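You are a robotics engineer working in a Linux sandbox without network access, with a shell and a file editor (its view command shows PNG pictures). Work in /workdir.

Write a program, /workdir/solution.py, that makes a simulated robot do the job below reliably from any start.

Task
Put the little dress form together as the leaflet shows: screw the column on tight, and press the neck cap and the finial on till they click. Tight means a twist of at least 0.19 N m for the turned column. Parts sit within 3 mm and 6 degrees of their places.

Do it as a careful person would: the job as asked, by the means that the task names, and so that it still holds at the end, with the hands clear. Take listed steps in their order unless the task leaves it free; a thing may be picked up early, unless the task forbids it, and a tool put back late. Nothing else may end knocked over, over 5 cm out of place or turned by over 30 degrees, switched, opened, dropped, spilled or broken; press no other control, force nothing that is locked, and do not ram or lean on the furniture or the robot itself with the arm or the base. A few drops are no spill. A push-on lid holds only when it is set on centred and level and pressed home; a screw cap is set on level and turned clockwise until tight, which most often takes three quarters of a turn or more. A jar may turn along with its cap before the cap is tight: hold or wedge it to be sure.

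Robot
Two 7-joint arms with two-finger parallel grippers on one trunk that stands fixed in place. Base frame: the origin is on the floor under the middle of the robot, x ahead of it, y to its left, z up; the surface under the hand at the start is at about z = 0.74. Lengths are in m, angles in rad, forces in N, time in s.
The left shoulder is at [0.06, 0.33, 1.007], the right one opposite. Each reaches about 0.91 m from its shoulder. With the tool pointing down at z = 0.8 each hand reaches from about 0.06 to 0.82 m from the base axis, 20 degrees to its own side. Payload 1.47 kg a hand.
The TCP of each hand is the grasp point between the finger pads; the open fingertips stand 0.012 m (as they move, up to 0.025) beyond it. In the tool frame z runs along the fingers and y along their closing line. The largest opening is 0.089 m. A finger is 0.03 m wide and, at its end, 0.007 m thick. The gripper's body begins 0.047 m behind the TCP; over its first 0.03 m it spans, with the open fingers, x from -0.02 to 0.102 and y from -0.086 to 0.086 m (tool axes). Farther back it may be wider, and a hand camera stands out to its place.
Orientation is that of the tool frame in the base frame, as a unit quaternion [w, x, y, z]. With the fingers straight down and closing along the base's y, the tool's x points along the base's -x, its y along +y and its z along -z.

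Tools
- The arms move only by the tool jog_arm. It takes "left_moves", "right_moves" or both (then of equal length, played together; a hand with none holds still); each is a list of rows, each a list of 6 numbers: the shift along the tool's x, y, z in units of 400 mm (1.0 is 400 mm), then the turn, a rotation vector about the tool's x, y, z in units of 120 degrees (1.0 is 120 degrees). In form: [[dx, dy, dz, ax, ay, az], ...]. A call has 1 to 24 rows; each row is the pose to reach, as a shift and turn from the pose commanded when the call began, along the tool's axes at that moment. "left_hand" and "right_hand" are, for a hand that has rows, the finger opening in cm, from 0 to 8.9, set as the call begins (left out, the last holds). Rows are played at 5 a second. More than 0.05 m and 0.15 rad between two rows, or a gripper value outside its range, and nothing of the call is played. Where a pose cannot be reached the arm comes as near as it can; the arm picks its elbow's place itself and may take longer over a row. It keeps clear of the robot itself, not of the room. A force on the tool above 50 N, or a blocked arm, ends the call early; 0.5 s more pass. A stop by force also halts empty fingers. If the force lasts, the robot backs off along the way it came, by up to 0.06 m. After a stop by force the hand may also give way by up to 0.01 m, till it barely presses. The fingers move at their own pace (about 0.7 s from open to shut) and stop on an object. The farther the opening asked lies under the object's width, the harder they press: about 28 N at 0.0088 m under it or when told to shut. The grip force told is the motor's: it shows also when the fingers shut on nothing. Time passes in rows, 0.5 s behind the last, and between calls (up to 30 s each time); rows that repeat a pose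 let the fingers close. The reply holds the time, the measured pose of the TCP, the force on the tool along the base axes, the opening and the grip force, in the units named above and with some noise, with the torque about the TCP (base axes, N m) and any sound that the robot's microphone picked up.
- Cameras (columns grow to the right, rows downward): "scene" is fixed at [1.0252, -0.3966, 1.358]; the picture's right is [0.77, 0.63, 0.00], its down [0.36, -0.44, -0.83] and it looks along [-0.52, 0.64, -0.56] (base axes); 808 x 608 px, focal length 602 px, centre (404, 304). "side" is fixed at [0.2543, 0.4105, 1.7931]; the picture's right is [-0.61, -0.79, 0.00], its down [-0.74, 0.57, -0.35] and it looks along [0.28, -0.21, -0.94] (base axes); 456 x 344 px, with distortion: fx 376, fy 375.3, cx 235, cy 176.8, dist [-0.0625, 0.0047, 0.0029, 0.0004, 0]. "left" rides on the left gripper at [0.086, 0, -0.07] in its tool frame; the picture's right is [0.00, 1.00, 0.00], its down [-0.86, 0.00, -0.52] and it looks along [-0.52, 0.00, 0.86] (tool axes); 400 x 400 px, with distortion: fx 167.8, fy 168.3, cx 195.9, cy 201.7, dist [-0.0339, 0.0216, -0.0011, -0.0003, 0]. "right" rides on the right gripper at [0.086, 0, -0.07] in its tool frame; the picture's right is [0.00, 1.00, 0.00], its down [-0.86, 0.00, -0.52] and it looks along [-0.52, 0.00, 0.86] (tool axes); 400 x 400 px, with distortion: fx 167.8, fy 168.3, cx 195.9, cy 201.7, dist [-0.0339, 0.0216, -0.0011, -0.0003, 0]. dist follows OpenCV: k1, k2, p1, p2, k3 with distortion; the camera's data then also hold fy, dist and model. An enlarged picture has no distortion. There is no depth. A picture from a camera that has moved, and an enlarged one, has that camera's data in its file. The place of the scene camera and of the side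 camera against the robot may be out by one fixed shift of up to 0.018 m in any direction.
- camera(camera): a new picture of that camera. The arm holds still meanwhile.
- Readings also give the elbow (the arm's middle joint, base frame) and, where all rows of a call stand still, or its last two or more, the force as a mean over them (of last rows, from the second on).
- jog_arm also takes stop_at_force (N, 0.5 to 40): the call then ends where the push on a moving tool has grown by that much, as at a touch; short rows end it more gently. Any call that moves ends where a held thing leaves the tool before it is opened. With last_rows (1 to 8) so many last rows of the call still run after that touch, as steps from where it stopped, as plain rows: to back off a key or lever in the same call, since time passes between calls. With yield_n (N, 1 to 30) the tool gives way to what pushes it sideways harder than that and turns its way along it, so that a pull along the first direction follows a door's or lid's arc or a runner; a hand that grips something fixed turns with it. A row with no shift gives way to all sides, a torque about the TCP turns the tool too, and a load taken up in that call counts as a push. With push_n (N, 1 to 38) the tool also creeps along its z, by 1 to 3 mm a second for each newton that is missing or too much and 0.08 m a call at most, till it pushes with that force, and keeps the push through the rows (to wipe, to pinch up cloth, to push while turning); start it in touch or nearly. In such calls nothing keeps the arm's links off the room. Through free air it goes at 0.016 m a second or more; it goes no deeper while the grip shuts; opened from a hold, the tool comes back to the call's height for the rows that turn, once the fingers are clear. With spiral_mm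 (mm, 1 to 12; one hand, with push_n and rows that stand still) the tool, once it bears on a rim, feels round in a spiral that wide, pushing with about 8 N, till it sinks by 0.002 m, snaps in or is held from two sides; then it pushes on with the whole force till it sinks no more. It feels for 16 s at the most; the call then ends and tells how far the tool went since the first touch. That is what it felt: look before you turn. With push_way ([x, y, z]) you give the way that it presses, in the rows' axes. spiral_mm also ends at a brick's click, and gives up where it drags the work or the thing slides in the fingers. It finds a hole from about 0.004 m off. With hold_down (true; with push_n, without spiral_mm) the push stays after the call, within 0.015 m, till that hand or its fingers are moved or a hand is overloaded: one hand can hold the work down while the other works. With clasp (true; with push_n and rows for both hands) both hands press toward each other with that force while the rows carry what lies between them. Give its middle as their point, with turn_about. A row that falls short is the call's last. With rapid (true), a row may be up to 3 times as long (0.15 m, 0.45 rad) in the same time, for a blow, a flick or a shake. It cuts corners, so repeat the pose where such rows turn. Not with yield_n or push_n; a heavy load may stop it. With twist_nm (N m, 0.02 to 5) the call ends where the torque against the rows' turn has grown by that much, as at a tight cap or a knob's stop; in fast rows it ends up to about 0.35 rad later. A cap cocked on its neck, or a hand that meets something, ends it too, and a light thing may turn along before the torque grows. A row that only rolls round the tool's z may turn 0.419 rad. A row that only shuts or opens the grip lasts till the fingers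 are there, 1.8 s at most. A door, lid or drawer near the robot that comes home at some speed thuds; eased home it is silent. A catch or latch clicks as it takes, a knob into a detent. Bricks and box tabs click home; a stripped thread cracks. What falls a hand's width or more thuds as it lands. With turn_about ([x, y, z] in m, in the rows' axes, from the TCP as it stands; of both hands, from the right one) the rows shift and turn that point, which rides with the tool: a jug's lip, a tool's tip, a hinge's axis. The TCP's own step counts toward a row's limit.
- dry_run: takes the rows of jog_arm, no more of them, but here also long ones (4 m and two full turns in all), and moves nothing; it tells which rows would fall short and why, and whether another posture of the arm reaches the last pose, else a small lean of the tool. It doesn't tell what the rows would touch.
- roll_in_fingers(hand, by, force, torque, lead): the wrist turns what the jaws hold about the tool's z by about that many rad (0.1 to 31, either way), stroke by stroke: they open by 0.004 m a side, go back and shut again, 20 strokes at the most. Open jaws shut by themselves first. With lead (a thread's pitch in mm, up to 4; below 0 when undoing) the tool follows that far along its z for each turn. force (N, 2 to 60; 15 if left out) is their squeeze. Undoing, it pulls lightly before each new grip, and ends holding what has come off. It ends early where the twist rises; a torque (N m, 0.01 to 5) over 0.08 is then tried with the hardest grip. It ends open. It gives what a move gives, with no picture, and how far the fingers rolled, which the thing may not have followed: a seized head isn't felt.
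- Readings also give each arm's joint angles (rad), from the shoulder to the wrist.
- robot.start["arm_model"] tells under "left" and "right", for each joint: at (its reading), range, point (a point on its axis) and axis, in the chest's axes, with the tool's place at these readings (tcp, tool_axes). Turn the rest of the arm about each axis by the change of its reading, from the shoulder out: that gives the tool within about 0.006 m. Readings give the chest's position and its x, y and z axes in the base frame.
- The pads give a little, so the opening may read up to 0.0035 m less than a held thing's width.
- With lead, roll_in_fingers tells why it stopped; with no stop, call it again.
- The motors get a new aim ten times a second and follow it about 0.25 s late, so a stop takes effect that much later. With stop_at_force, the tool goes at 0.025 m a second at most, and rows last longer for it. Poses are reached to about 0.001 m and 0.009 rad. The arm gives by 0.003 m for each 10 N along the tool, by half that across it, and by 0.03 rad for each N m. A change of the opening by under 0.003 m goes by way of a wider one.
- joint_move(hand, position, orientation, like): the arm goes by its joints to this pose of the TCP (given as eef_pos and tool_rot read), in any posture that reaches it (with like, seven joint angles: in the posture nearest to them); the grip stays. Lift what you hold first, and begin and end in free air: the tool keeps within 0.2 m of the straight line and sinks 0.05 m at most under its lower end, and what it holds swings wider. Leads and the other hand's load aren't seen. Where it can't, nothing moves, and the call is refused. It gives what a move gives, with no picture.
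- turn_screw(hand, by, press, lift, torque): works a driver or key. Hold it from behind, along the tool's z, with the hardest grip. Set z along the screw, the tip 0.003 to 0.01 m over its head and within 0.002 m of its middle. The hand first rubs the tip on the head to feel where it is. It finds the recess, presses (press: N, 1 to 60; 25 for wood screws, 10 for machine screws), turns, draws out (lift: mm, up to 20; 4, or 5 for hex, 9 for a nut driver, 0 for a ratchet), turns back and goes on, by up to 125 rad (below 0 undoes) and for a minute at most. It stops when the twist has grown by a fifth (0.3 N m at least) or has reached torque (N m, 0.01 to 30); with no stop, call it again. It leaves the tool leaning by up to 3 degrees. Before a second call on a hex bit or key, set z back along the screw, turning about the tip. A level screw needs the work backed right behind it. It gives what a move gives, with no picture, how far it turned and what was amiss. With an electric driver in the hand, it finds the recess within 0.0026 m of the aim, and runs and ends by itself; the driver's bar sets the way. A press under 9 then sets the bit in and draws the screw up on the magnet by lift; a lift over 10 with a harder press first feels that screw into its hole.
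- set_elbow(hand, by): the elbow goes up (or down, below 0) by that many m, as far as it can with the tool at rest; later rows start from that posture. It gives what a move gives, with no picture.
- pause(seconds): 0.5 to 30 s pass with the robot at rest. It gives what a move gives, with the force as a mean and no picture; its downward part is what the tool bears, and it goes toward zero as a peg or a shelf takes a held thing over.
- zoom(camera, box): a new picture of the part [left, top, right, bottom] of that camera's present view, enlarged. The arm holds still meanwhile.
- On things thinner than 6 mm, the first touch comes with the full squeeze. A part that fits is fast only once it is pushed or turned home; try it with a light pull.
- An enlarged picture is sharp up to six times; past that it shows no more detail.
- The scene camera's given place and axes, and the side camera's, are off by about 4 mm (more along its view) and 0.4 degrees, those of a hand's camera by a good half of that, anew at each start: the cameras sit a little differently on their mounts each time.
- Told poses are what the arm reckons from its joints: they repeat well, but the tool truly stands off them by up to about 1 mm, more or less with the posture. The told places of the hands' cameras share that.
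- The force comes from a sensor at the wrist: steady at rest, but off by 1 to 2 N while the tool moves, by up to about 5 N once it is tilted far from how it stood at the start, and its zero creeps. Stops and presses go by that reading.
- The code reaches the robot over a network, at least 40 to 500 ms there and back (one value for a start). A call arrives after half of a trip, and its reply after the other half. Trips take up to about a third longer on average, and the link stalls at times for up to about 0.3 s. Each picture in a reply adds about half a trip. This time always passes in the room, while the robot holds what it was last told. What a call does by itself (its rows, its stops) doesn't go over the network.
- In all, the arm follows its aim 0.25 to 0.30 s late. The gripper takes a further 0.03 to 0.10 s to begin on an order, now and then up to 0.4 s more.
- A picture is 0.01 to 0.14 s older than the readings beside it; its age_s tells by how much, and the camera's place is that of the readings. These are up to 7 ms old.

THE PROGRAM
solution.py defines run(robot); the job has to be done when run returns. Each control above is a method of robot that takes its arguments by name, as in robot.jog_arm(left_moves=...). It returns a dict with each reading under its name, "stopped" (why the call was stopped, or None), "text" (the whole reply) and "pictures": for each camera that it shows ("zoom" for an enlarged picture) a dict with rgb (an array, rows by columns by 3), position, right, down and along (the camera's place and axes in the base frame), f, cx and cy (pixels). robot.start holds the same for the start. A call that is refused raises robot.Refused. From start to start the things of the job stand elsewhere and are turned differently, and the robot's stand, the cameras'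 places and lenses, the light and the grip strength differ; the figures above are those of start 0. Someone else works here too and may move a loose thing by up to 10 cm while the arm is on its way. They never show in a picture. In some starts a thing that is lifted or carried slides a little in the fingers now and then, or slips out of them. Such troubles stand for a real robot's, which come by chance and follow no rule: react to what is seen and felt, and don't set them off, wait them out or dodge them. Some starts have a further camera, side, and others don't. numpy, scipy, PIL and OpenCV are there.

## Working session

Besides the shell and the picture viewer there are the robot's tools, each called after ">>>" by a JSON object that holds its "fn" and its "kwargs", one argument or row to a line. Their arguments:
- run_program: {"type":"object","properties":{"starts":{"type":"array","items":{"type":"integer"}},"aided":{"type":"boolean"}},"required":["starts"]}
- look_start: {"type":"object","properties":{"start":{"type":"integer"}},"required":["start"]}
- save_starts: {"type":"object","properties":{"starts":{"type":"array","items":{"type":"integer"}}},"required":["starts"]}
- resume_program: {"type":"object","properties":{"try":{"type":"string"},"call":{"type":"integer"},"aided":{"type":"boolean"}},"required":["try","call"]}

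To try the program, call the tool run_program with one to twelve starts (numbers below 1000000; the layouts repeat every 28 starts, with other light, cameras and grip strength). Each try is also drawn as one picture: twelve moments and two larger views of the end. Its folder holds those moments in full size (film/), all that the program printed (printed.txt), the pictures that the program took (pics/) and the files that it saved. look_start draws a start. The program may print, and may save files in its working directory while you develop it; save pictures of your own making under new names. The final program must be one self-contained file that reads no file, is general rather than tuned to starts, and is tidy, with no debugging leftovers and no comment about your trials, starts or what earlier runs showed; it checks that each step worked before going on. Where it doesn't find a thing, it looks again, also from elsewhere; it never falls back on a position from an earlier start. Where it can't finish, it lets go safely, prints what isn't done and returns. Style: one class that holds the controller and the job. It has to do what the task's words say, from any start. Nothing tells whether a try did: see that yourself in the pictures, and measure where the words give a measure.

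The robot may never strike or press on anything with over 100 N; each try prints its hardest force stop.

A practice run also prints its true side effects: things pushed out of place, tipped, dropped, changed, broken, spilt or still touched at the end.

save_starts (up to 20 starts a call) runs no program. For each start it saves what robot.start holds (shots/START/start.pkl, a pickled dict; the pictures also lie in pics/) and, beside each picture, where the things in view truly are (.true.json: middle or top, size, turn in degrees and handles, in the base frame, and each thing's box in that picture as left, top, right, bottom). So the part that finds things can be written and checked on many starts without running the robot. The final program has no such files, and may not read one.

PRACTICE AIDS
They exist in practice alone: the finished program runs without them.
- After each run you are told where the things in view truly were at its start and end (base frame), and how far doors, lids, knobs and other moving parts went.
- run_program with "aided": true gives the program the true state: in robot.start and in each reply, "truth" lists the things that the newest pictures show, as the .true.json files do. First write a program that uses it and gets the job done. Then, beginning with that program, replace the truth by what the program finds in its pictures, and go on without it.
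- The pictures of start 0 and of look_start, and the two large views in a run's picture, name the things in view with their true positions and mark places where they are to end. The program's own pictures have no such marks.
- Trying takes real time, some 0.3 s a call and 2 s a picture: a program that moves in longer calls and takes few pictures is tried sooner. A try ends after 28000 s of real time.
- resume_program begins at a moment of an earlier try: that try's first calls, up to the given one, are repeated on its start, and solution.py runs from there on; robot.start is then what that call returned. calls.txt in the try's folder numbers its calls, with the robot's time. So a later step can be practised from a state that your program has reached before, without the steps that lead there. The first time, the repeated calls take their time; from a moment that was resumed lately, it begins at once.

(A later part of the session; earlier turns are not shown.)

```bash
cd /workdir && cat src/e_seeing.py dev.py
```

```text
    # ------------------------------------------------------------ what is where

    def known(self, *but):
        """The things whose places are known, other than the given ones and what a hand holds."""
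        skip = [item.name for item in (*but, self.held) if item]
        things = [*self.parts, *self.boards, self.leaflet] + ([] if self.resting(self.other_hand()) else self.other_arm())
        return [item for item in things if item.pose is not None and item.name not in skip]

    def obstacles(self):
        """Points on all that the hand at work could run into."""
        return cloud_of(self.known() + (self.other_arm() if self.resting(self.other_hand()) else []))

    def lose(self, item):
        item.last_seen, item.pose = middle_of(item), None
        self.missing.append(item)

    def floor(self, points, margin=0.0):
        """The height of the mat or a board under each point."""
        height = np.full(points.shape[:-1], TABLE)
        for board in self.boards:
            if board.pose is not None:
                out = abs((points - board.pose[:3, 3]) @ board.pose[:3, :2]) - board.high[:2]
                height[np.maximum(out[..., 0], out[..., 1]) < margin] = TABLE + BOARD
        return height

    def on_table(self, point, margin=0.0):
        return bool(((point[:2] > self.table[0] + margin) & (point[:2] < self.table[1] - margin)).all())

    def settled(self, item, axes, spot):
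        """The pose of a thing that rests in this attitude with its middle over a spot."""
        pose = frame(spot - axes @ item.centre, axes)
        points = apply(pose, item.points)
        under = self.floor(points) if item.ways is None and 0.2 < lean_of(pose) < 0.6 else self.floor(spot[None])
        return shifted(pose, Z * (under - points[:, 2]).max())

    def along_ray(self, item, axes, view, pixel):
        """The resting pose in this attitude whose middle shows at a pixel."""
        height = TABLE + item.centre[2]
        for _ in range(3):
            pose = self.settled(item, axes, on_level(view, pixel, height))
            height = apply(pose, item.centre)[2]
        return shifted(pose, on_level(view, pixel, height) - apply(pose, item.centre))

    def guesses(self, item, view, pixel, radius):
        """The few resting poses that best cover a part's material near a pixel."""
        poses, step = [], 4 if item.stuff == 'steel' else 10 if item.radius > 0.05 else 20
        for rest in item.rests:
            level = abs(np.sin(rest)) < 0.01
            span = 1 if level and item.ways is None else 180 if level and is_foot(item) or item.stuff == 'steel' else 360
            poses += [self.along_ray(item, turn(Z * yaw) @ turn(X * rest), view, pixel) for yaw in np.arange(0, span, step) * DEG]
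        found, kept = match(item, poses, view, self.known(item, *self.boards), radius), []
        for guess in found:
            twin = any(apart(item, guess.pose, other.pose) < (20 if lean_of(guess.pose) * lean_of(other.pose) < 1e-6 else 50) * DEG
                       for other in kept)
            if guess.overlap > max(0.4, 0.8 * found[0].overlap) and not twin:
                pixel = project(view, apply(guess.pose, item.centre))
                kept.append(Record(pose=self.along_ray(item, guess.pose[:3, :3], view, pixel), overlap=guess.overlap))
        upright, leaning = ([guess for guess in kept if (lean_of(guess.pose) > DEG) == leans] for leans in (False, True))
        return upright[:3] + leaning[:3]

    def judge(self, item, guess, views):
        """Fit a guess as resting squarely and, if that is clearly better, as leaning on something."""
        others, reach = self.known(item), max(2 * MM, item.radius / 12)
        best = square = fit(item, guess.pose, views, leeway((5, 5, 0.7), (0.2, 0.2, 10)), others, reach)
        if square.score < (0.55 if item.stuff == 'steel' else 0.8):
            loose = fit(item, square.pose, views, leeway((5, 5, 3), (8, 8, 10)), others, reach)
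            loose.pose = shifted(loose.pose, Z * max(0, TABLE - apply(loose.pose, item.points)[:, 2].min()))
            best = loose if loose.score > square.score + 0.1 else square
        best.guess = Record(pose=square.pose, overlap=guess.overlap)
        best.worth = best.merit * np.sqrt(guess.overlap * min(1, 0.3 + best.seen)) * (1 if lean_of(best.pose) < 0.1 else 0.88)
        return best

    def sightings(self, group, view):
        """For each patch of a view, what it could be among a group of parts of one material."""
        for pixel, count in blobs(view, group[0].stuff, self.known(*self.boards), self.table):
            spot = on_level(view, pixel, TABLE + 0.015)
            area, found = count * (length(spot - view.eye) / view.f) ** 2, []
            in_reach = min(length((spot - shoulder)[:2]) for shoulder in self.shoulders.values()) < 0.86
            for item in group if in_reach else ():
                sides = np.sort(item.high - item.low)
                if 0.2 * sides[0] * sides[1] < area < 5 * sides[1] * sides[2] + 0.004 * (item.stuff == 'wood'):
                    radius = max(0.6 * item.radius, min(1.5 * np.sqrt(area) - item.radius, 0.06))
                    found += [(item, self.judge(item, guess, [view])) for guess in self.guesses(item, view, pixel, radius)]
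            if found:
                yield found

    def cross_check(self, item, result, views):
        """The worth of a sighting over all the views that should show it; each may be a little off."""
        fits = [fit(item, result.pose, [view], leeway((3, 3, 1), 1), self.known(item), 5 * MM) for view in views]
        shares = [f.seen * share_in(view, posed(item, f.pose)) ** 2 for f, view in zip(fits, views)]
        merits = [f.merit / result.merit for f in fits]
        doubts = sum(length(place - apply(result.pose, item.centre)) < 0.015 for name, place in self.mirages if name == item.name)
        return result.worth * np.average([*merits, 0.8], weights=[*shares, 0.2]) * 0.7 ** doubts

    def detect(self, views, wanted):
        """Look for the wanted parts all over these views."""
        for item in wanted:
            item.pose = None
        for names in KINDS:
            group, found = [item for item in wanted if item.name.endswith(names)], []
            for view in views if group else ():
                for patch in self.sightings(group, view):
                    top = max(result.worth for _, result in patch)
                    found += [(self.cross_check(item, result, views) * (result.worth / top) ** 2, item, result.pose)
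                              for item, result in patch if result.worth > max(0.25, 0.6 * top)]
            for worth, item, pose in sorted(found, key=lambda f: -f[0]):
                taken = any(outside(other, apply(inverse(other.pose) @ pose, item.centre[None]))[0] < 4 * MM
                            for other in self.parts if other.pose is not None and other is not self.held)
                if item.pose is None and not taken and worth > 0.25:
                    item.pose = pose

    def find_fixtures(self, views, wide_views):
        """Find the table's edges, the boards, the leaflet and the pole in its holder."""
        self.table = extent_of(views + wide_views)
        mat, pole = mat_map(views), self.parts[4]
        patch = find_patch(mat, np.array([-0.21, -0.096]), np.array([0.21, -0.06]), np.arange(-150, -30, 2) * DEG, True)
        self.leaflet.pose = patch.pose if patch.score > 0.4 else None
        for board, quarters in zip(self.boards, ((0, 1, 2, 3), (0, 2))):
            patch = find_patch(mat, board.low[:2], board.high[:2], np.arange(0, 360 / len(quarters), 3) * DEG)
            board.pose, found = None, []
            for view, quarter in product(views if patch.score > 0.4 else (), quarters):
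                result = fit(board, spun(patch.pose, quarter * np.pi / 2), [view],
                             leeway((6, 6, 0.5), (0.05, 0.05, 3)), self.known(), 7 * MM)
                result.worth = result.score * result.seen * share_in(view, posed(board, result.pose))
                if len(quarters) == 4:
                    result.pole = fit(pole, result.pose @ HOLDER, [view],
                                      leeway((1.5, 1.5, 0.5), 0.5), [posed(board, result.pose)], 2 * MM)
                    result.worth *= result.pole.score
                found.append(result)
            if found:
                best = max(found, key=lambda f: f.worth)
                board.pose = best.pose
                if len(quarters) == 4:
                    pole.pose = best.pole.pose

    # ------------------------------------------------------------ looking

    def enlarge(self, box):
        picture = self.call('zoom', camera=self.hand, box=[int(side) for side in box])['pictures']['zoom']
        right, down, along, position = (self.tool() @ self.cameras[self.hand].mount)[:3].T
        return dict(picture, position=position, right=right, down=down, along=along)

    def view_of(self, picture):
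        view = make_view(picture, self.cameras[self.hand].mat)
        view.hand = [posed(make_fingers(self.held.width if self.held else self.opening()), self.tool())]
        view.hand += [posed(self.held, self.held.pose)] if self.held else []
        view.boards = [board for board in self.boards if board.pose is not None]
        return view

    def look(self, points, margin):
        """An enlarged view of these points and a margin round them."""
        camera = self.cameras[self.hand]
        lens, local = camera.lens, apply(inverse(self.tool() @ camera.mount), points)
        depth = np.maximum(local[:, 2:], 0.04)
        rays = np.clip(local[:, :2] / depth, -1.1, 1.1)
        spread = (rays ** 2).sum(1, keepdims=True)
        pixels = rays * (1 + lens['dist'][0] * spread + lens['dist'][1] * spread ** 2) * lens['f'] + (lens['cx'], lens['cy'])
        low, high = (pixels - margin * lens['f'] / depth).min(0), (pixels + margin * lens['f'] / depth).max(0)
        size = len(lens['rgb'])
        half = int(np.clip((high - low).max() / 2, size / 12 + 1, size / 3))
        middle = np.clip((low + high) / 2, half, size - half).round()
        return self.view_of(self.enlarge([*middle - half, *middle + half]))

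    def calibrate(self):
        """Find how the camera truly sits, from where it shows the fingers; gives a wide view as well."""
        camera = self.cameras[self.hand]
        self.travel(aimed((0.55, 0.22 * SIDES[self.hand], 1.06), 0) @ frame(axes=turn(Y * 0.7)), 0.089)
        wide = self.enlarge([0, 0, *camera.lens['rgb'].shape[1::-1]])
        camera.mat = mat_tint(wide['rgb'])
        tool, fingers = self.tool(), make_fingers(self.opening())
        view, seen = self.look(apply(tool, [(0.008, 0, 0.012)]), 0.065), tool
        for reach in (9, 2.5, 1):
            seen = fit(fingers, seen, [view], leeway(3, 0.01), reach=reach * MM).pose
        camera.mount = shifted(camera.mount, fingers.centre - apply(inverse(tool) @ seen, fingers.centre))
        return self.view_of(wide)

    def overview(self, places):
        """Views of the table from these places: x, y, z, yaw and tilt, as they are for the left hand."""
        views, side, lens = [], SIDES[self.hand], self.cameras[self.hand].lens
        tile, middle = int(0.75 * lens['f']), int(lens['cx'])
        for x, y, z, yaw, tilt in places:
            tool = aimed((x, y * side, z), yaw * side) @ frame(axes=turn(Y * tilt))
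            if self.room(self.hand, [tool], self.opening(), cloud_of(self.known())) > 20 * MM:
                self.travel(tool)
                corners = product((middle - tile + 2, middle), (0, tile - 2))
                views.append(self.view_of(stitch([self.enlarge((u, v, u + tile, v + tile)) for u, v in corners])))
        return views

    def hands(self):
        return sorted(SIDES, key=lambda hand: hand != self.hand)

    def survey(self):
        views, wide_views = [], []
        for hand in self.hands():
            self.use(hand)
            wide_views.append(self.calibrate())
            views += self.overview(SURVEYS[0])
        self.find_fixtures(views, wide_views)
        self.detect(views, [item for item in self.parts if item.stuff != 'steel'])
        self.missing = [item for item in self.parts if item.pose is None]

    def look_toward(self, point, distance, margin):
        """A view of a point from above and a little to the robot's side."""
        out = unit((point - self.shoulders[self.hand]) * (1, 1, 0))
        self.travel(self.viewpoint(point - 0.3 * distance * out, aimed(point, heading(out)), distance))
        return self.look(point[None], margin)

    def find_among(self, item, poses):
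        """See whether a part stands in one of these poses, which are all at one place."""
        view = self.look_toward(apply(poses[0], item.centre), 0.12 + 1.5 * item.radius, 0.03 + item.radius)
        best = max((fit(item, pose, [view], leeway((1.5, 1.5, 2), (1, 1, 5)), self.known()) for pose in poses),
                   key=lambda result: result.merit)
        if best.merit > 0.5:
            item.pose = best.pose

    def sockets(self, item):
        """Poses into which a part may have dropped: onto its guide, perhaps askew, or back into its holder."""
        if self.placed and item is self.parts[self.placed]:
            yaws = np.arange(0, 1 if item.ways is None else 180 if is_foot(item) else 360, 10) * DEG
            rises = (0, 20 * MM) if is_foot(item) else (3 * MM * bool(item.joint),)
            yield [shifted(self.seat_of(item, yaw), Z * rise) for yaw, rise in product(yaws, rises)]
        if item.stuff == 'steel' and self.boards[0].pose is not None:
            yield [self.boards[0].pose @ HOLDER]

    def search(self, item):
        """Find a part again: on the stand, round where it was last, then all over the table from several places."""
        spot, item.last_seen = item.last_seen, None
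        if spot is not None:
            for poses in self.sockets(item):
                with suppress(Setback):
                    if item.pose is None and length(spot[:2] - poses[0][:2, 3]) < 0.04:
                        self.find_among(item, poses)
            with suppress(Setback):
                if item.pose is None:
                    self.detect([self.look_toward(np.r_[spot[:2], TABLE + 0.02], 0.26, 0.17)], [item])
        for places in SURVEYS:
            if item.pose is None:
                views, loose = [], [other for other in self.parts[self.placed:] if other.stuff != 'steel' or other is item]
                for hand in self.hands():
                    self.use(hand)
                    views += self.overview(places)
                before = [other.pose for other in loose]
                self.detect(views, loose)
                for other, pose in zip(loose, before):
                    other.pose = pose if other.pose is None else other.pose
        if item.pose is None:
            raise Setback(f'the {item.name} is nowhere to be seen')

    def touch_up(self, view, but):
        """Correct the places of the loose things that a close view shows."""
        for item in self.known(but, self.leaflet, *self.parts[:self.placed]):
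            if share_in(view, item) > 0.3:
                result = fit(item, item.pose, [view], leeway((3, 3, 0.3), (0.1, 0.1, 1)), self.known(item), 5 * MM)
                if result.score > 0.55 and result.seen > 0.5:
                    item.pose = result.pose

    def recognise(self, item, view):
        """How a part may lie, best first, if a close view shows it where it is thought to be."""
        pose, item.pose = item.pose, None
        pixel, radius = project(view, apply(pose, item.centre)), max(12 * MM, 0.3 * item.radius)
        if item.stuff == 'steel' and abs(pose[2, 2]) > 0.9:
            found = [self.judge(item, Record(pose=shifted(pose, MM * np.r_[offset, 0]), overlap=1), [view])
                     for offset in product((-4, 0, 4), repeat=2)]
            rivals = []
        else:
            on_stand = self.placed and length((pose - self.site)[:2, 3]) < 0.02
            guesses = [Record(pose=pose, overlap=1)] if on_stand else match(item, [pose], view, self.known(*self.boards), radius)
            guesses += self.guesses(item, view, pixel, radius)
            found = [self.judge(item, guess, [view]) for guess in guesses]
            names = next(names for names in KINDS if item.name.endswith(names))
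            rivals = [(self.judge(other, guess, [view]), other) for other in self.parts[self.placed:]
                      if other is not item and other.name.endswith(names) for guess in self.guesses(other, view, pixel, radius)]
        found.sort(key=lambda result: -result.worth)
        result, rival = max(rivals, key=lambda rival: rival[0].worth, default=(Record(worth=0), None))
        if result.worth > max(0.4, 1.2 * found[0].worth):
            item.pose, rival.pose = rival.pose, result.pose
            raise Setback(f'what was taken for the {item.name} is the {rival.name}')
        item.pose = found[0].pose if found[0].worth > 0.35 else pose
        return [result.guess for result in found[:4] if result.worth > max(0.35, 0.7 * found[0].worth)]

    def confirm(self, item, guesses, views):
        """Settle how a part lies from two views; tells whether it is as the first guess had it."""
        found = [self.judge(item, guess, views) for guess in guesses]
        best = max(found, key=lambda result: result.worth * (1.06 if result is found[0] else 1))
        if fit(item, best.pose, views[-1:], leeway(0.5, 0.5), self.known(item), 1.5 * MM).score < 0.3:
            raise Setback(f'the {item.name} is no longer where it was')
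        same = best is found[0] and apart(item, best.pose, item.pose) < 8 * DEG
        item.pose = best.pose
        return same

    def measure_hold(self, view):
        """Find how the held part sits in the fingers; it may have slid down or swung about their closing line."""
        item, tool, others = self.held, self.tool(), self.known()
        pose, closing = tool @ self.hold, tool[:3, 1]
        line = np.vstack(item.grips)
        pad = line[length(apply(self.hold, line) - Z * (finger_reach(item.width) - 8 * MM)).argmin()]
        down = unit(closing * closing[2] - Z)
        shifts = leeway((0.5, 0.3, 3), 1, np.c_[np.cross(closing, down), closing, down])[:3, :3]

        def attempt(start, swung, reach):
            spin, axis = (2, start[:3, 2]) if item.stuff == 'linen' else (0.2, tool[:3, 2])
            firmness = leeway(1, (0.2, swung, spin), np.c_[np.cross(closing, axis), closing, axis])
            firmness[:3, :3] = shifts
            return fit(item, start, [view], firmness, others, reach, pivot=pad)

        best = attempt(pose, 0.3, 2.5 * MM)
        loose = [attempt(best.pose, 6, 2.5 * MM)]
        if best.score < 0.7:
            loose += [attempt(shifted(turned(pose, closing * angle, apply(pose, pad)), down * slide), 6, 3 * MM)
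                      for angle, slide in product(np.array([0, -8, 8, -20, 20, -40, 40]) * DEG, (0, 4 * MM, 9 * MM))]
        other = max(loose, key=lambda result: result.score * min(1, 2 * result.seen))
        best = other if other.score > best.score + 0.06 else best
        if best.score < 0.3:
            raise Setback(f'the {item.name} does not show in the fingers as it should')
        self.hold, item.pose = inverse(tool) @ best.pose, best.pose

    def find_foot(self, views, reach=5 * MM):
        """Fit the studded foot and move the whole stand with it; tells whether it was there."""
        foot, stand = self.parts[0], self.parts[:self.placed]
        result = fit(foot, foot.pose, views, leeway((3, 3, 0.4), (0.05, 0.05, 3)), self.known(), reach)
        if result.score > 0.45:
            self.move_stand(result.pose)
        return result.score > 0.45

    def move_stand(self, pose):
        change = pose @ inverse(self.parts[0].pose)
        for item in self.parts[:self.placed]:
            item.pose = change @ item.pose
        self.site = pose

    def find_guide(self, guide, views):
        spread = (1.5, 1.5, 0.6 if self.tight or not guide.joint else 2)
        result = fit(guide, guide.pose, views, leeway(spread, (0.1, 0.1, 2)), self.known(), 3 * MM, pivot=Z * guide.high[2])
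        if result.score > 0.35:
            guide.pose = result.pose
        return result.score > 0.35

    def find_feet_again(self, view, radius):
        """Move the stand to where a wide view shows its feet."""
        foot = self.parts[0]
        poses = [spun(foot.pose, angle) for angle in np.arange(-40, 41, 5) * DEG]
        found = match(self.cross if self.placed > 1 else foot, poses, view, self.known(*self.boards, *self.parts[:self.placed]), radius)
        if found[0].overlap > 0.3:
            self.move_stand(found[0].pose)
import sys,time,pickle,traceback,json
sys.path.insert(0,'/workdir')
from job import *
import job as J
def short(n): return n.split()[0][:3]+n.split()[1][:3] if ' ' in n else n
def mm(v): return '['+' '.join('%.1f'%x for x in np.asarray(v)*1000)+']'
class Dev(DressFormJob):
    def __init__(s,robot):
        s.n=0; s.j3=0; s.wall=1; s.T={}; s.fresh=set(); s.logf=open('log.txt','w',buffering=1); s.t0=time.process_time(); s.np=0; s.notes=[]
        super().__init__(robot)
        pickle.dump(robot.start,open('start.pkl','wb'))
    def log(s,*a): print('%d t%.0f'%(s.n,s.readings['t']),*a,file=s.logf)
    def call(s,name,**k):
        s.n+=1; e0=s.read('elbow'); q0=s.read('joint angles'); t0=s.readings['t']; r=super().call(name,**k)
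        if r.get('truth') is not None and r.get('pictures'):
            s.fresh={t['name'] for t in r['truth']}
            for t in r['truth']: s.T[t['name']]=t
        extra=[l for l in r['text'].split('\n') if l and not l.startswith(('left_','right_','t:','chest','zoom','picture'))]
        extra=[l for l in extra if 'joints allow' not in l and 'by as much as was asked' not in l]
        if name not in('zoom','set_elbow') and extra and 'stops so far' not in extra[0] and (r['stopped'] or any(w in r['text'] for w in('heard','reach','leant','short'))): s.log('  !',name,s.hand,{a:b for a,b in k.items() if 'moves' not in a},' '.join(extra)[:170],'F',s.read('wrist_force'))
        if name=='joint_move': s.log('  joints',s.hand,q0.round(2),s.read('joint angles').round(2),'like',np.round(k['like'],2)[:3],'elbow',e0.round(2),s.read('elbow').round(2),'miss',mm(s.read('eef_pos')-k['position']),'dt%.1f'%(s.readings['t']-t0))
        q=s.read('joint angles')
        if rolled_over(q)!=rolled_over(q0) or (q[5]<0)!=(q0[5]<0): s.log('  wrist',name,s.hand,q0[4:].round(2),q[4:].round(2),'z%.2f'%s.tool()[2,3])
        s.j3=max(s.j3,abs(s.read('joint angles')[2])) if s.n>4 else 0
        if s.n>2: s.wall=min(s.wall,s.table[1,1]-s.read('elbow','left')[1])
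        return r
    def mind_posture(s):
        q=s.read('joint angles'); n=s.n; super().mind_posture()
        if bent_back(q) and bent_back(s.read('joint angles')):
            p,way=s.plain_way(s.tool()); s.log('  bent',q.round(2),'want',p.round(2),'room%.0f'%(1000*s.room(s.hand,way,s.opening(),s.obstacles(),s.hold if s.held else None)),'swing%.2f'%max(length((w-way[0])[:3,3]) for w in way),'called',s.n-n)
    def state(s):
        return dict(poses={i.name:None if i.pose is None else i.pose.copy() for i in (*s.parts,*s.boards,s.leaflet)},hand=s.hand,held=s.held and s.held.name,hold=s.hold,site=s.site,placed=s.placed,table=s.table,
            readings={k:v for k,v in s.readings.items() if k not in('pictures','truth','arm_model')},cams={h:(c.mount,c.mat) for h,c in s.cameras.items()},tight=s.tight,truth={k:v for k,v in s.T.items()},fresh=s.fresh)
    def view_of(s,p):
        who=[f.name for f in traceback.extract_stack() if f.filename.endswith('job.py') and f.name not in('look','view_of')][-1:]; who=who[0] if who else 'x'
        d=s.state(); d['pic']=dict(p,rgb=cv2.imencode('.png',p['rgb'])[1]); pickle.dump(d,open('s%03d_%s.pkl'%(s.n,who),'wb')); s.np+=1
        return super().view_of(p)
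    def err(s,it,pose=None):
        pose=it.pose if pose is None else pose
        if pose is None: return 'NONE'
        if it.name not in s.T: return 'at'+mm(apply(pose,it.centre))+' t%.1f'%np.degrees(lean_of(pose))
        t=s.T[it.name]; e=apply(pose,it.centre)-t['centre']; y=''
        if getattr(it,'ways',1) is not None: y=' y%.1f'%np.degrees(wrap(2*(heading(pose[:3,0])-np.radians(t['yaw'])))/2)
        return ('' if it.name in s.fresh else '~')+'e'+mm(e)+' t%.1f/%s'%(np.degrees(lean_of(pose)),t.get('tilt'))+y
    def survey(s):
        super().survey(); s.log('table',s.table.round(3).ravel(),'cam',[mm(c.mount[:3,3]) for c in s.cameras.values()])
        for i in (*s.parts,*s.boards,s.leaflet): s.log('  ',short(i.name),s.err(i))
    def choose_site(s):
        w=super().choose_site(); s.log('site',s.site[:2,3].round(3),round(np.degrees(heading(s.site[:3,0]))),[i.name for i in w]); return w
    def plan(s,item,to_seat):
        t=time.process_time(); g=super().plan(item,to_seat)
        if g: s.log('plan',short(item.name),g.hand,g.aim.kind,'c%.1f'%g.cost,'tilt%.0f'%np.degrees(np.arccos(min(1,-g.tool[2,2]))),'roll%.0f'%np.degrees(wrap(yaw_of(g.tool)-heading(g.tool[:3,3]-s.shoulders[g.hand]))),'tip',mm(apply(inverse(g.hold),Z*finger_reach(item.width))),'cpu%.0f'%(time.process_time()-t))
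        else: s.log('plan',short(item.name),'NONE')
        return g
    def recognise(s,item,view):
        r=super().recognise(item,view); s.log('  recognise',short(item.name),s.err(item),['%.2f/%.0f'%(x.overlap,np.degrees(lean_of(x.pose))) for x in r]); return r
    def confirm(s,item,g,v):
        r=super().confirm(item,g,v); s.log('  confirm',r,s.err(item),'sc%.2f'%s.score(item,v[-1])); return r
    def score(s,item,v): return fit(item,item.pose,[v],leeway(0.05,0.05),s.known(item),0.5*MM).score
    def measure_hold(s,v):
        b=s.hold
        try: super().measure_hold(v)
        finally:
            d=inverse(b)@s.hold; s.log('  hold w%.1f f%.0f'%(s.opening()*1000,s.read('finger_force')),'d',mm(apply(s.hold,s.held.centre)-apply(b,s.held.centre)),'r%.1f'%np.degrees(length(turn_of(d))),s.err(s.held),'sc%.2f'%s.score(s.held,v))
    def find_foot(s,v,*a):
        b=s.parts[0].pose; r=super().find_foot(v,*a); s.log('  foot',r,'d',mm((s.parts[0].pose-b)[:3,3]),s.err(s.parts[0]),'sc%.2f'%s.score(s.parts[0],v[-1])); return r
    def find_guide(s,g,v):
        b=g.pose; r=super().find_guide(g,v); s.log('  guide',short(g.name),r,'d',mm((g.pose-b)[:3,3]),s.err(g),'sc%.2f'%s.score(g,v[-1])); return r
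    def lower(s,goal):
        s.goal=goal
        try: super().lower(goal)
        finally: s.goal=None
    goal=None
    def steadying_grasp(s,*a,**k):
        t=time.process_time(); g=super().steadying_grasp(*a,**k)
        s.log('  holder',*((g.item.name,g.hand,'c%.1f'%g.cost,'tilt%.0f'%np.degrees(np.arccos(min(1,-g.tool[2,2]))),'camz%.2f'%g.tool[2,0],'tip',mm(apply(inverse(g.hold),Z*finger_reach(0.018)))) if g else ['NONE']),'cpu%.0f'%(time.process_time()-t)); return g
    def free_sector(s):
        r=super().free_sector(); s.log('  sector',np.round(r,1)); return r
    def press(s):
        s.goal=s.seat_of(s.held,0)
        try: return super().press()
        finally: s.goal=None
    def feel(s,g,f,*a,**k):
        r=super().feel(g,f,*a,**k)
        if s.goal is not None and s.held: s.log('  feel',f,r,'above%.1f'%(s.above(s.goal)*1000),'off',mm((s.held.pose-s.goal)[:2,3]),'F',s.read('wrist_force'))
        return r
    def roll(s,by,step=0.4,**k):
        r=super().roll(by,step,**k); s.log('  roll %.2f'%by,k,'z%.1f'%(s.tool()[2,3]*1000),'xy',mm(s.tool()[:2,3]),'T',s.read('wrist_torque')[2],'F',s.read('wrist_force'),'w%.1f'%(s.opening()*1000),'oF',s.read('wrist_force',s.other_hand())); return r
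    def check_seated(s,item):
        try: super().check_seated(item)
        finally: s.log('  seated',short(item.name),s.err(item),'z',s.T.get(item.name,{}).get('foot_top_z'))
    def search(s,item):
        s.log('search',item.name)
        try: super().search(item)
        finally: s.log('  found',s.err(item))
    def recover(s):
        e=sys.exc_info()[1]; s.log('SETBACK',e,[f.name for f in traceback.extract_tb(e.__traceback__) if f.filename.endswith('job.py')][-4:]); s.notes.append(str(e)); super().recover()
def run(robot,cls=Dev):
    d=cls(robot); J.print=d.log
    try: d.assemble()
    except BaseException as e:
        d.log(traceback.format_exc()); print('CRASH',repr(e)[:150])
    d.log('END placed',d.placed,'cpu%.0f'%(time.process_time()-d.t0),'pics',d.np,'wall%.2f'%d.wall,'j3 %.2f'%d.j3)
    print('placed',d.placed,'setbacks',d.notes)
DressFormJob.err=Dev.err
def restore(f):
    d=pickle.load(open(f,'rb')); j=DressFormJob(Record(start=pickle.load(open(f.rsplit('/',1)[0]+'/start.pkl','rb'))))
    j.readings.update(d['readings']); j.hand,j.hold,j.site,j.placed,j.table=d['hand'],d['hold'],d['site'],d['placed'],d['table']
    for i in (*j.parts,*j.boards,j.leaflet):
        i.pose=d['poses'][i.name]
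        if i.name==d['held']: j.held=i
    for h,(e,m) in d['cams'].items(): j.cameras[h].mount,j.cameras[h].mat=e,m
    j.T=d['truth']; j.fresh=d['fresh']; v=j.view_of(dict(d['pic'],rgb=cv2.imdecode(d['pic']['rgb'],1))); return j,v
def resumed(robot,f,cls=Dev):
    d=pickle.load(open(f,'rb')); now=robot.start; robot.start=pickle.load(open(f.rsplit('/',1)[0]+'/start.pkl','rb')); j=cls(robot); J.print=j.log
    j.readings.update(d['readings']); j.readings.update(now); j.hand,j.hold,j.site,j.placed,j.table=d['hand'],d['hold'],d['site'],d['placed'],d['table']
    for i in (*j.parts,*j.boards,j.leaflet):
        i.pose=d['poses'][i.name]
        if i.name==d['held']: j.held=i
    for h,(e,m) in d['cams'].items(): j.cameras[h].mount,j.cameras[h].mat=e,m
    j.tight=d.get('tight',j.placed>4); j.T=d['truth']; j.n=int(f.rsplit('/',1)[1][1:4]); return j
```

```bash
cd /workdir && cat src/a_shapes.py; cat tmp/rests.py
```

```text
"""Put the table dress form together as its leaflet shows.

Every thing is modelled as a union of convex pieces. The hand cameras find the
parts by fitting those models to outlines in their pictures, and the same models
keep the hands clear of what stands about. Each part is picked up, measured in
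the fingers, brought over its place and lowered by feel.
"""
from collections import Counter
from contextlib import contextmanager, suppress
from functools import lru_cache
from itertools import permutations, product
from types import SimpleNamespace as Record

import cv2
import numpy as np
from scipy.optimize import least_squares
from scipy.spatial import ConvexHull
from scipy.spatial.transform import Rotation

MM = 0.001
DEG = np.pi / 180
TABLE = 0.74
BOARD = 8 * MM
X, Y, Z = np.eye(3)


# ---------------------------------------------------------------- poses

def frame(place=(0, 0, 0), axes=np.eye(3)):
    pose = np.eye(4)
    pose[:3, :3], pose[:3, 3] = axes, place
    return pose


def turn(vector):
    return Rotation.from_rotvec(vector).as_matrix()


def turn_of(axes):
    return Rotation.from_matrix(axes[:3, :3]).as_rotvec()


def apply(pose, points):
    return np.asarray(points) @ pose[:3, :3].T + pose[:3, 3]


def inverse(poses):
    return np.linalg.inv(poses)


def shifted(pose, by):
    return frame(by) @ pose


def turned(pose, vector, pivot):
    rotation = turn(vector)
    return frame(pivot - rotation @ pivot, rotation) @ pose


def spun(pose, angle):
    """A pose, turned about its own z."""
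    return pose @ frame(axes=turn(Z * angle))


def length(vectors):
    return np.sqrt(np.einsum('...k,...k', vectors, vectors))


def unit(vectors):
    return vectors / np.maximum(length(vectors), 1e-12)[..., None]


def wrap(angle):
    return (angle + np.pi) % (2 * np.pi) - np.pi


def heading(vectors):
    return np.arctan2(vectors[..., 1], vectors[..., 0])


def ramp(value, start, end):
    return np.clip((value - start) / (end - start), 0, 1)


def swing(start, goal):
    """The shortest rotation vector that takes one direction to another."""
    axis = np.cross(start, goal)
    return unit(axis) * np.arctan2(length(axis), start @ goal)


# ---------------------------------------------------------------- shapes (tables in mm)

def piece(stuff, points):
    points = np.reshape(points, (-1, 3)) * MM
    hull = ConvexHull(points)
    return Record(stuff=stuff, points=points[hull.vertices], planes=np.unique(hull.equations.round(7), axis=0))


def block(stuff, xs, ys, zs):
    return piece(stuff, list(product(xs, ys, zs)))


def ring(radius, z, depth=None, ahead=0, at=(0, 0)):
    """A section: a circle or, with a depth of its own, a full oval."""
    angle = np.arange(40) * np.pi / 20
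    points = np.c_[np.cos(angle), np.sin(angle)]
    power = 2.4 if depth and radius > 1.2 * depth else 2
    points /= (abs(points) ** power).sum(1, keepdims=True) ** (1 / power)
    return np.c_[points * (radius, depth or radius) + at + (0, ahead), np.full(40, z)]


def lathe(stuff, *profile, at=(0, 0)):
    return piece(stuff, [ring(*section, at=at) for section in profile])


def rim(*section, sunk=0.4, kind='rim', at=(0, 0)):
    """A line round the axis that shows in pictures; it may lie a little sunk under the surface."""
    points = ring(*section, at=at) * MM
    return Record(points=points, along=unit(np.roll(points, -1, 0) - np.roll(points, 1, 0)), sunk=sunk * MM, kind=kind)


def creases(xs, z):
    """Lines across a foot, at the edges of its notch."""
    return [Record(points=np.linspace((x, -8, z), (x, 8, z), 21) * MM, along=np.tile(Y, (21, 1)), sunk=0.5 * MM, kind='rim')
            for x in xs]


def hole(bore, mouth, face, inward):
    depth = mouth - bore
    return [rim(mouth, face), rim(bore, face + inward * depth, sunk=1.5 * depth)]


def slab(*outline):
    """A piece of a foot: its side outline, 18 mm wide, with eased edges."""
    outline = np.array(outline, float)
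    eased = outline + 0.5 * np.sign(outline.mean(0) - outline) * [0, 1]
    return piece('wood', [(x, side * y, z) for points, y in ((outline, 8.5), (eased, 9))
                          for x, z in points for side in (-1, 1)])


def foot(bridge):
    arm = [(9.4, 3), (9.4, 23), (30, 23), (56, 17.7), (70, 13.3), (75, 8.3), (75, 3)]
    toe = [(55, 4), (59, 0), (75, 0), (75, 4)]
    return [slab(*np.multiply(outline, (side, 1))) for side in (-1, 1) for outline in (arm, toe)] + \
           [slab(*product((-11, 11), bridge))]


def thing(name, pieces, rims=(), **facts):
    points = np.vstack([p.points for p in pieces])
    low, high = points.min(0), points.max(0)
    centre = (low + high) / 2
    return Record(name=name, pieces=pieces, rims=rims, points=points, low=low, high=high, centre=centre,
                  radius=length(points - centre).max(), stuff=pieces[0].stuff, pose=None,
                  planes=np.vstack([p.planes for p in pieces]),
                  firsts=np.cumsum([0] + [len(p.planes) for p in pieces[:-1]]), **facts)


def posed(item, pose):
    return Record(**{**vars(item), 'pose': pose})


def outside(item, points):
    """How far points, given in a thing's own frame, lie outside it."""
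    return np.maximum.reduceat(points @ item.planes[:, :3].T + item.planes[:, 3], item.firsts, axis=1).min(1)


def skinned(item, pieces=None):
    """Give a thing a cloud of points on its surface."""
    spacing, cloud = max(3.5 * MM, item.radius / 22), []
    for solid in pieces or item.pieces:
        spans = [np.linspace(a, b, int((b - a) / spacing) + 2) for a, b in zip(solid.points.min(0), solid.points.max(0))]
        grid = np.stack(np.meshgrid(*spans), -1).reshape(-1, 3)
        depths = grid @ solid.planes[:, :3].T + solid.planes[:, 3]
        near = abs(depths.max(1)) < 0.6 * spacing
        normals = solid.planes[depths[near].argmax(1), :3]
        points = grid[near] - normals * depths[near].max(1, keepdims=True)
        cloud.append(points[outside(item, points + normals * MM) > 0])
    cloud = np.vstack(cloud)
    item.cloud = cloud[np.unique((cloud / spacing * 1.3).round(), axis=0, return_index=True)[1]]
    return item


# Sections of the torso: half width, height, half depth, and how far each is set ahead.
TORSO = [(38.2, 0, 27, -1.3), (38.6, 14, 27.6, -1.7), (37, 22, 26.5, -1.4), (34.1, 31, 24.2, -0.8),
         (28.1, 43, 20.5, 0.4), (26.5, 53, 19.3, 0.4), (27.2, 61, 19, 0), (29.7, 71, 20.8, 0.6),
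         (32.4, 81, 23.5, 1.9), (33.9, 90, 26.3, 3.7), (35.1, 99, 25.3, 1.9), (37.5, 111, 21.8, -0.3),
         (38.7, 123, 17.1, -0.8), (37.5, 126, 15.5, -0.7), (30.1, 130, 13.9, -0.9), (12.4, 137, 11.8, -0.4),
         (11.6, 141), (11.45, 149.6)]


def grip(low, high, out=0):
    """Where the pads may take a part: a line along its axis, or set out from it."""
    return np.linspace((out, 0, low), (out, 0, high), 15) * MM


def part(name, pieces, rims, width, grips, rests, seat, mouth, guide, ways=None, either_end=False, joint=None):
    """Rests are the angles about its x at which it can lie. Its bottom meets the stand at the height
    mouth and ends at seat; guide is the earlier part that it goes onto or into. Ways are the turns
    against the studded foot in which it may end, where that matters."""
    return skinned(thing(name, pieces, rims, width=width * MM, grips=grips, rests=np.array(rests) * DEG, seat=seat * MM,
                         mouth=mouth * MM, guide=guide, ways=ways and np.array(ways) * DEG, either_end=either_end,
                         joint=joint, holds={}, last_seen=None))


def make_parts():
    """The parts in the leaflet's order, each in a frame with its origin under its axis."""
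    foot_grips = [grip(6, top, side * out) for out, top in ((30, 22), (46, 19), (64, 15)) for side in (-1, 1)]
    column = [lathe('wood', (12.9, 0), (13.5, 0.6), (13.5, 7.5), (11.5, 10)), lathe('wood', (11.5, 9.5), (11.5, 12)),
              lathe('wood', (11.5, 11.5), (13.2, 16), (13.2, 42), (11.5, 46)),
              lathe('wood', (11.5, 46), (12.95, 48), (12.95, 51.4), (12.4, 52))]
    torso = [lathe('linen', a, b) for a, b in zip(TORSO, TORSO[1:])] + [lathe('wood', (11.45, 149.6), (11.45, 150))]
    cap = [lathe('wood', (13.3, 9.9), (13.9, 10.5), (13.9, 18.7), (11.5, 21)), lathe('wood', (4, 0), (4.9, 1), (4.9, 10.5))]
    finial = [lathe('brass', (4.9, 12), (8.7, 15.9), (8.7, 24.8), (2.9, 30.1), (1, 30.5)),
              lathe('brass', (6.9, 8), (6.9, 10), (4.8, 12.1)), lathe('brass', (2.3, 0), (2.9, 0.7), (2.9, 8.5))]
    return [
        part('studded foot', foot((3, 12.7)) + [lathe('steel', (2.9, 12.7), (2.9, 40.7), (2.1, 41.5))],
             creases((-9.4, 9.4), 23) + [rim(2.5, 41.2)],
             18, foot_grips, (0, 90), seat=0, mouth=0, guide=None, ways=(0, 180)),
        part('cross foot', foot((13, 23)), [rim(3.7, 23), rim(3.7, 13)] + creases((-9.4, 9.4), 3),
             18, foot_grips, (0, 90, 180), seat=0, mouth=28.5, guide=0, ways=(90, -90)),
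        part('brass rosette', [lathe('brass', (15.4, 0), (15.9, 0.5), (15.9, 8.5), (15.4, 9))],
             [rim(15.85, 8.8), rim(15.85, 0.2)] + hole(3.55, 4.75, 9, -1) + hole(3.55, 4.75, 0, 1),
             32, [grip(0.5, 8.5)], (0, 25, 90), seat=23, mouth=41.5, guide=0, either_end=True),
        part('turned column', column, [rim(12.9, 51.8), rim(13.2, 0.2), rim(3.3, 0)] + hole(5.2, 6.5, 52, -1),
             26.5, [grip(20, 42)], (0, 90, 180), seat=32, mouth=41.5, guide=0, joint='thread'),
        part('steel pole', [lathe('steel', (4.1, 0), (4.95, 0.85), (4.95, 91.15), (4.1, 92))], [rim(4.1, 92), rim(4.1, 0)],
             10, [grip(62, 90), grip(42, 70)], (90,), seat=60, mouth=84, guide=3, either_end=True),
        part('brass sleeve', [lathe('brass', (8.4, 0), (8.9, 0.5), (8.9, 21.5), (8.4, 22))],
             [rim(8.85, 21.8), rim(8.85, 0.2)] + hole(5.4, 6.5, 22, -1) + hole(5.4, 6.5, 0, 1),
             18, [grip(2, 21.5)], (0, 90), seat=84, mouth=152, guide=4, either_end=True),
        part('linen torso', torso, hole(5.25, 6.2, 150, -1) + [rim(*TORSO[k], sunk=1.5, kind='band') for k in (1, 5, 9)],
             23.2, [grip(141.5, 150)], (0, 89, -91), seat=106, mouth=152, guide=4, ways=(0, 180)),
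        part('neck cap', cap, hole(3.2, 4.15, 21, -1),
             28, [grip(10.5, 18.7)], (0, 46, 90, 180), seat=246, mouth=256, guide=6, joint='snap'),
        part('brass finial', finial, [rim(2.9, 30.1)],
             17.8, [grip(16, 25)], (0, 90, 105), seat=259, mouth=267, guide=7, joint='snap'),
    ]


def make_cross(studded, crossing):
    """The two feet, put together."""
    across = [piece('wood', solid.points[:, (1, 0, 2)] / MM) for solid in crossing.pieces]
    return thing('feet', studded.pieces + across)


# Where the pole stands on its board.
HOLDER = frame((-66 * MM, 62 * MM, BOARD))


def make_board(name, wide, deep, tubes):
    """A board with tubes on it: place, radius, bore and height of each."""
    posts = [lathe('white', (radius, 8), (radius, top), at=at) for at, radius, _, top in tubes]
    board = thing(name, [block('white', (-wide, wide), (-deep, deep), (0, 8))] + posts,
                  [rim(bore, top, at=at) for at, _, bore, top in tubes if bore])
    return skinned(board, posts)


def make_boards():
    return [make_board('stand parts board', 100, 100, [(HOLDER[:2, 3] / MM, 11, 5.5, 30), ((-4, 56), 2.5, 0, 22)]),
            make_board('torso board', 90, 70, [((52, 30), 11, 5.4, 20), ((52, -36), 8, 3.4, 20)])]


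def make_leaflet():
    side = [(-96, 0), (-96, 5), (55, 265), (60, 263), (96, 0)]
    return skinned(thing('leaflet', [piece('white', [(x, y, z) for x in (-210, 210) for y, z in side])]))


# Pad, plate and rib of a finger: half width, corner radius, inner and outer face, set back from the tip.
FINGER = [(14.8, 3.1, 0, 2.2, 1.1), (16, 3.6, 2, 6.9, 0), (8.1, 8, 6.7, 13.9, 7)]


def finger_reach(width):
    """How far the fingertips stand beyond the TCP at this opening."""
    return 0.055 * np.cos(np.arcsin((width / 2 - 0.00894) / 0.055)) - 0.03004


@lru_cache(None)
def make_fingers(width):
    gap, tip = width / 2 / MM + 0.05, finger_reach(width) / MM
    angle = np.linspace(0, np.pi / 2, 5)
    pieces = []
    for side, (half, corner, inner, outer, back) in product((-1, 1), FINGER):
        end = np.c_[half - corner + corner * np.cos(angle), tip - back - corner + corner * np.sin(angle)]
        pieces.append(piece('black', [(hand * x, side * (gap + y), z) for x, z in [*end, (half, tip - 42)]
                                      for hand in (-1, 1) for y in (inner, outer)]))
    return thing('fingers', pieces)


@lru_cache(None)
def make_hand(width):
    """The gripper with its camera and wrist, in the tool frame, drawn a little large."""
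    gap, tip = width / 2 / MM, finger_reach(width) / MM
    ends = [(16, tip - 3), (13.5, tip), (16, tip - 42)]
    links = [(0, tip - 38), (17, tip - 28), (51, tip - 60), (51, tip - 80), (0, tip - 80)]
    pieces, edges = [], []
    for side in (-1, 1):
        pieces += [piece('black', [(s * x, side * (gap + y), z) for x, z in ends for s in (-1, 1) for y in (0, 7)]),
                   block('black', (-8, 8), (side * gap, side * (gap + 14)), (tip - 42, tip - 7)),
                   piece('black', [(x, side * (gap + y), z) for y, z in links for x in (-15, 15)])]
        edges += [(x, side * (gap + y), tip) for x in np.linspace(-9, 9, 5) for y in (0, 7)]
    lens = [(71, -76), (92, -63), (108, -86), (87, -100)]
    pieces += [piece('white', [*product((-22, 28), (-52, 52), [-47]), *product((-38, 38), (-52, 52), (-100, -150))]),
               block('black', (-58, -30), (-22, 22), (-119, -78)),
               piece('black', [(x, y, z) for x, z in lens for y in (-14, 14)]),
               piece('black', [(x, y, z) for x, z in [(75, -78), (90, -98), (35, -130), (30, -105)] for y in (-14, 14)]),
               piece('white', [ring(50, z)[::5] for z in (-150, -290)])]
    hand = thing('hand', pieces)
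    hand.points = np.vstack([hand.points, np.array(edges) * MM])
    return hand


@lru_cache(None)
def make_body(width):
    """The gripper as a thing to keep clear of; with no width, the space that it takes as it rolls, without its camera."""
    whirl = thing('hand', [lathe('white', (52, -290), (70, -150), (72, -36), (36, 25))])
    return skinned(posed(make_hand(width), None) if width else whirl)


@lru_cache(None)
def make_forearm():
    ball = unit(np.array([way for way in product((-1.0, 0, 1), repeat=3) if any(way)])) * 60
    return skinned(thing('forearm', [piece('white', [ball, ball + 351 * Z])]))


def make_arm(tool, width, wrist, elbow):
    return [posed(make_body(width), tool), posed(make_forearm(), frame(wrist, turn(swing(Z, elbow - wrist))))]
from plan0 import *
n=3
j=DressFormJob(Record(start=pickle.load(open(f'/workdir/shots/{n}/start.pkl','rb')))); T=layout(n); j.resting=lambda h:True
j.table=np.array([[0.41,-0.65],[1.1,0.56]]); j.site=frame((0.56,0,TABLE))
for k in map(int,sys.argv[1:]):
    it=j.parts[k]
    for p in j.parts: p.pose=None
    j.placed=0
    for p in j.parts[:k]: p.pose=j.seat_of(p,np.pi/2*(p is j.parts[1])); j.placed+=1
    for rest in it.rests:
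        if rest==0: continue
        out=[]; t0=time.time()
        for spot,yaw in product(((0.5,0.25),(0.76,-0.2)),(0,90,180,270)):
            it.pose=j.settled(it,turn(Z*(yaw+20)*DEG)@turn(X*rest),np.array([*spot,TABLE]))
            g=j.plan(it,True); out.append('NONE' if g is None else '%s%s%.0f'%(g.hand[0],g.aim.kind,g.cost))
        print(it.name,round(np.degrees(rest)),out,'%.0fs'%(time.time()-t0),flush=True)
```

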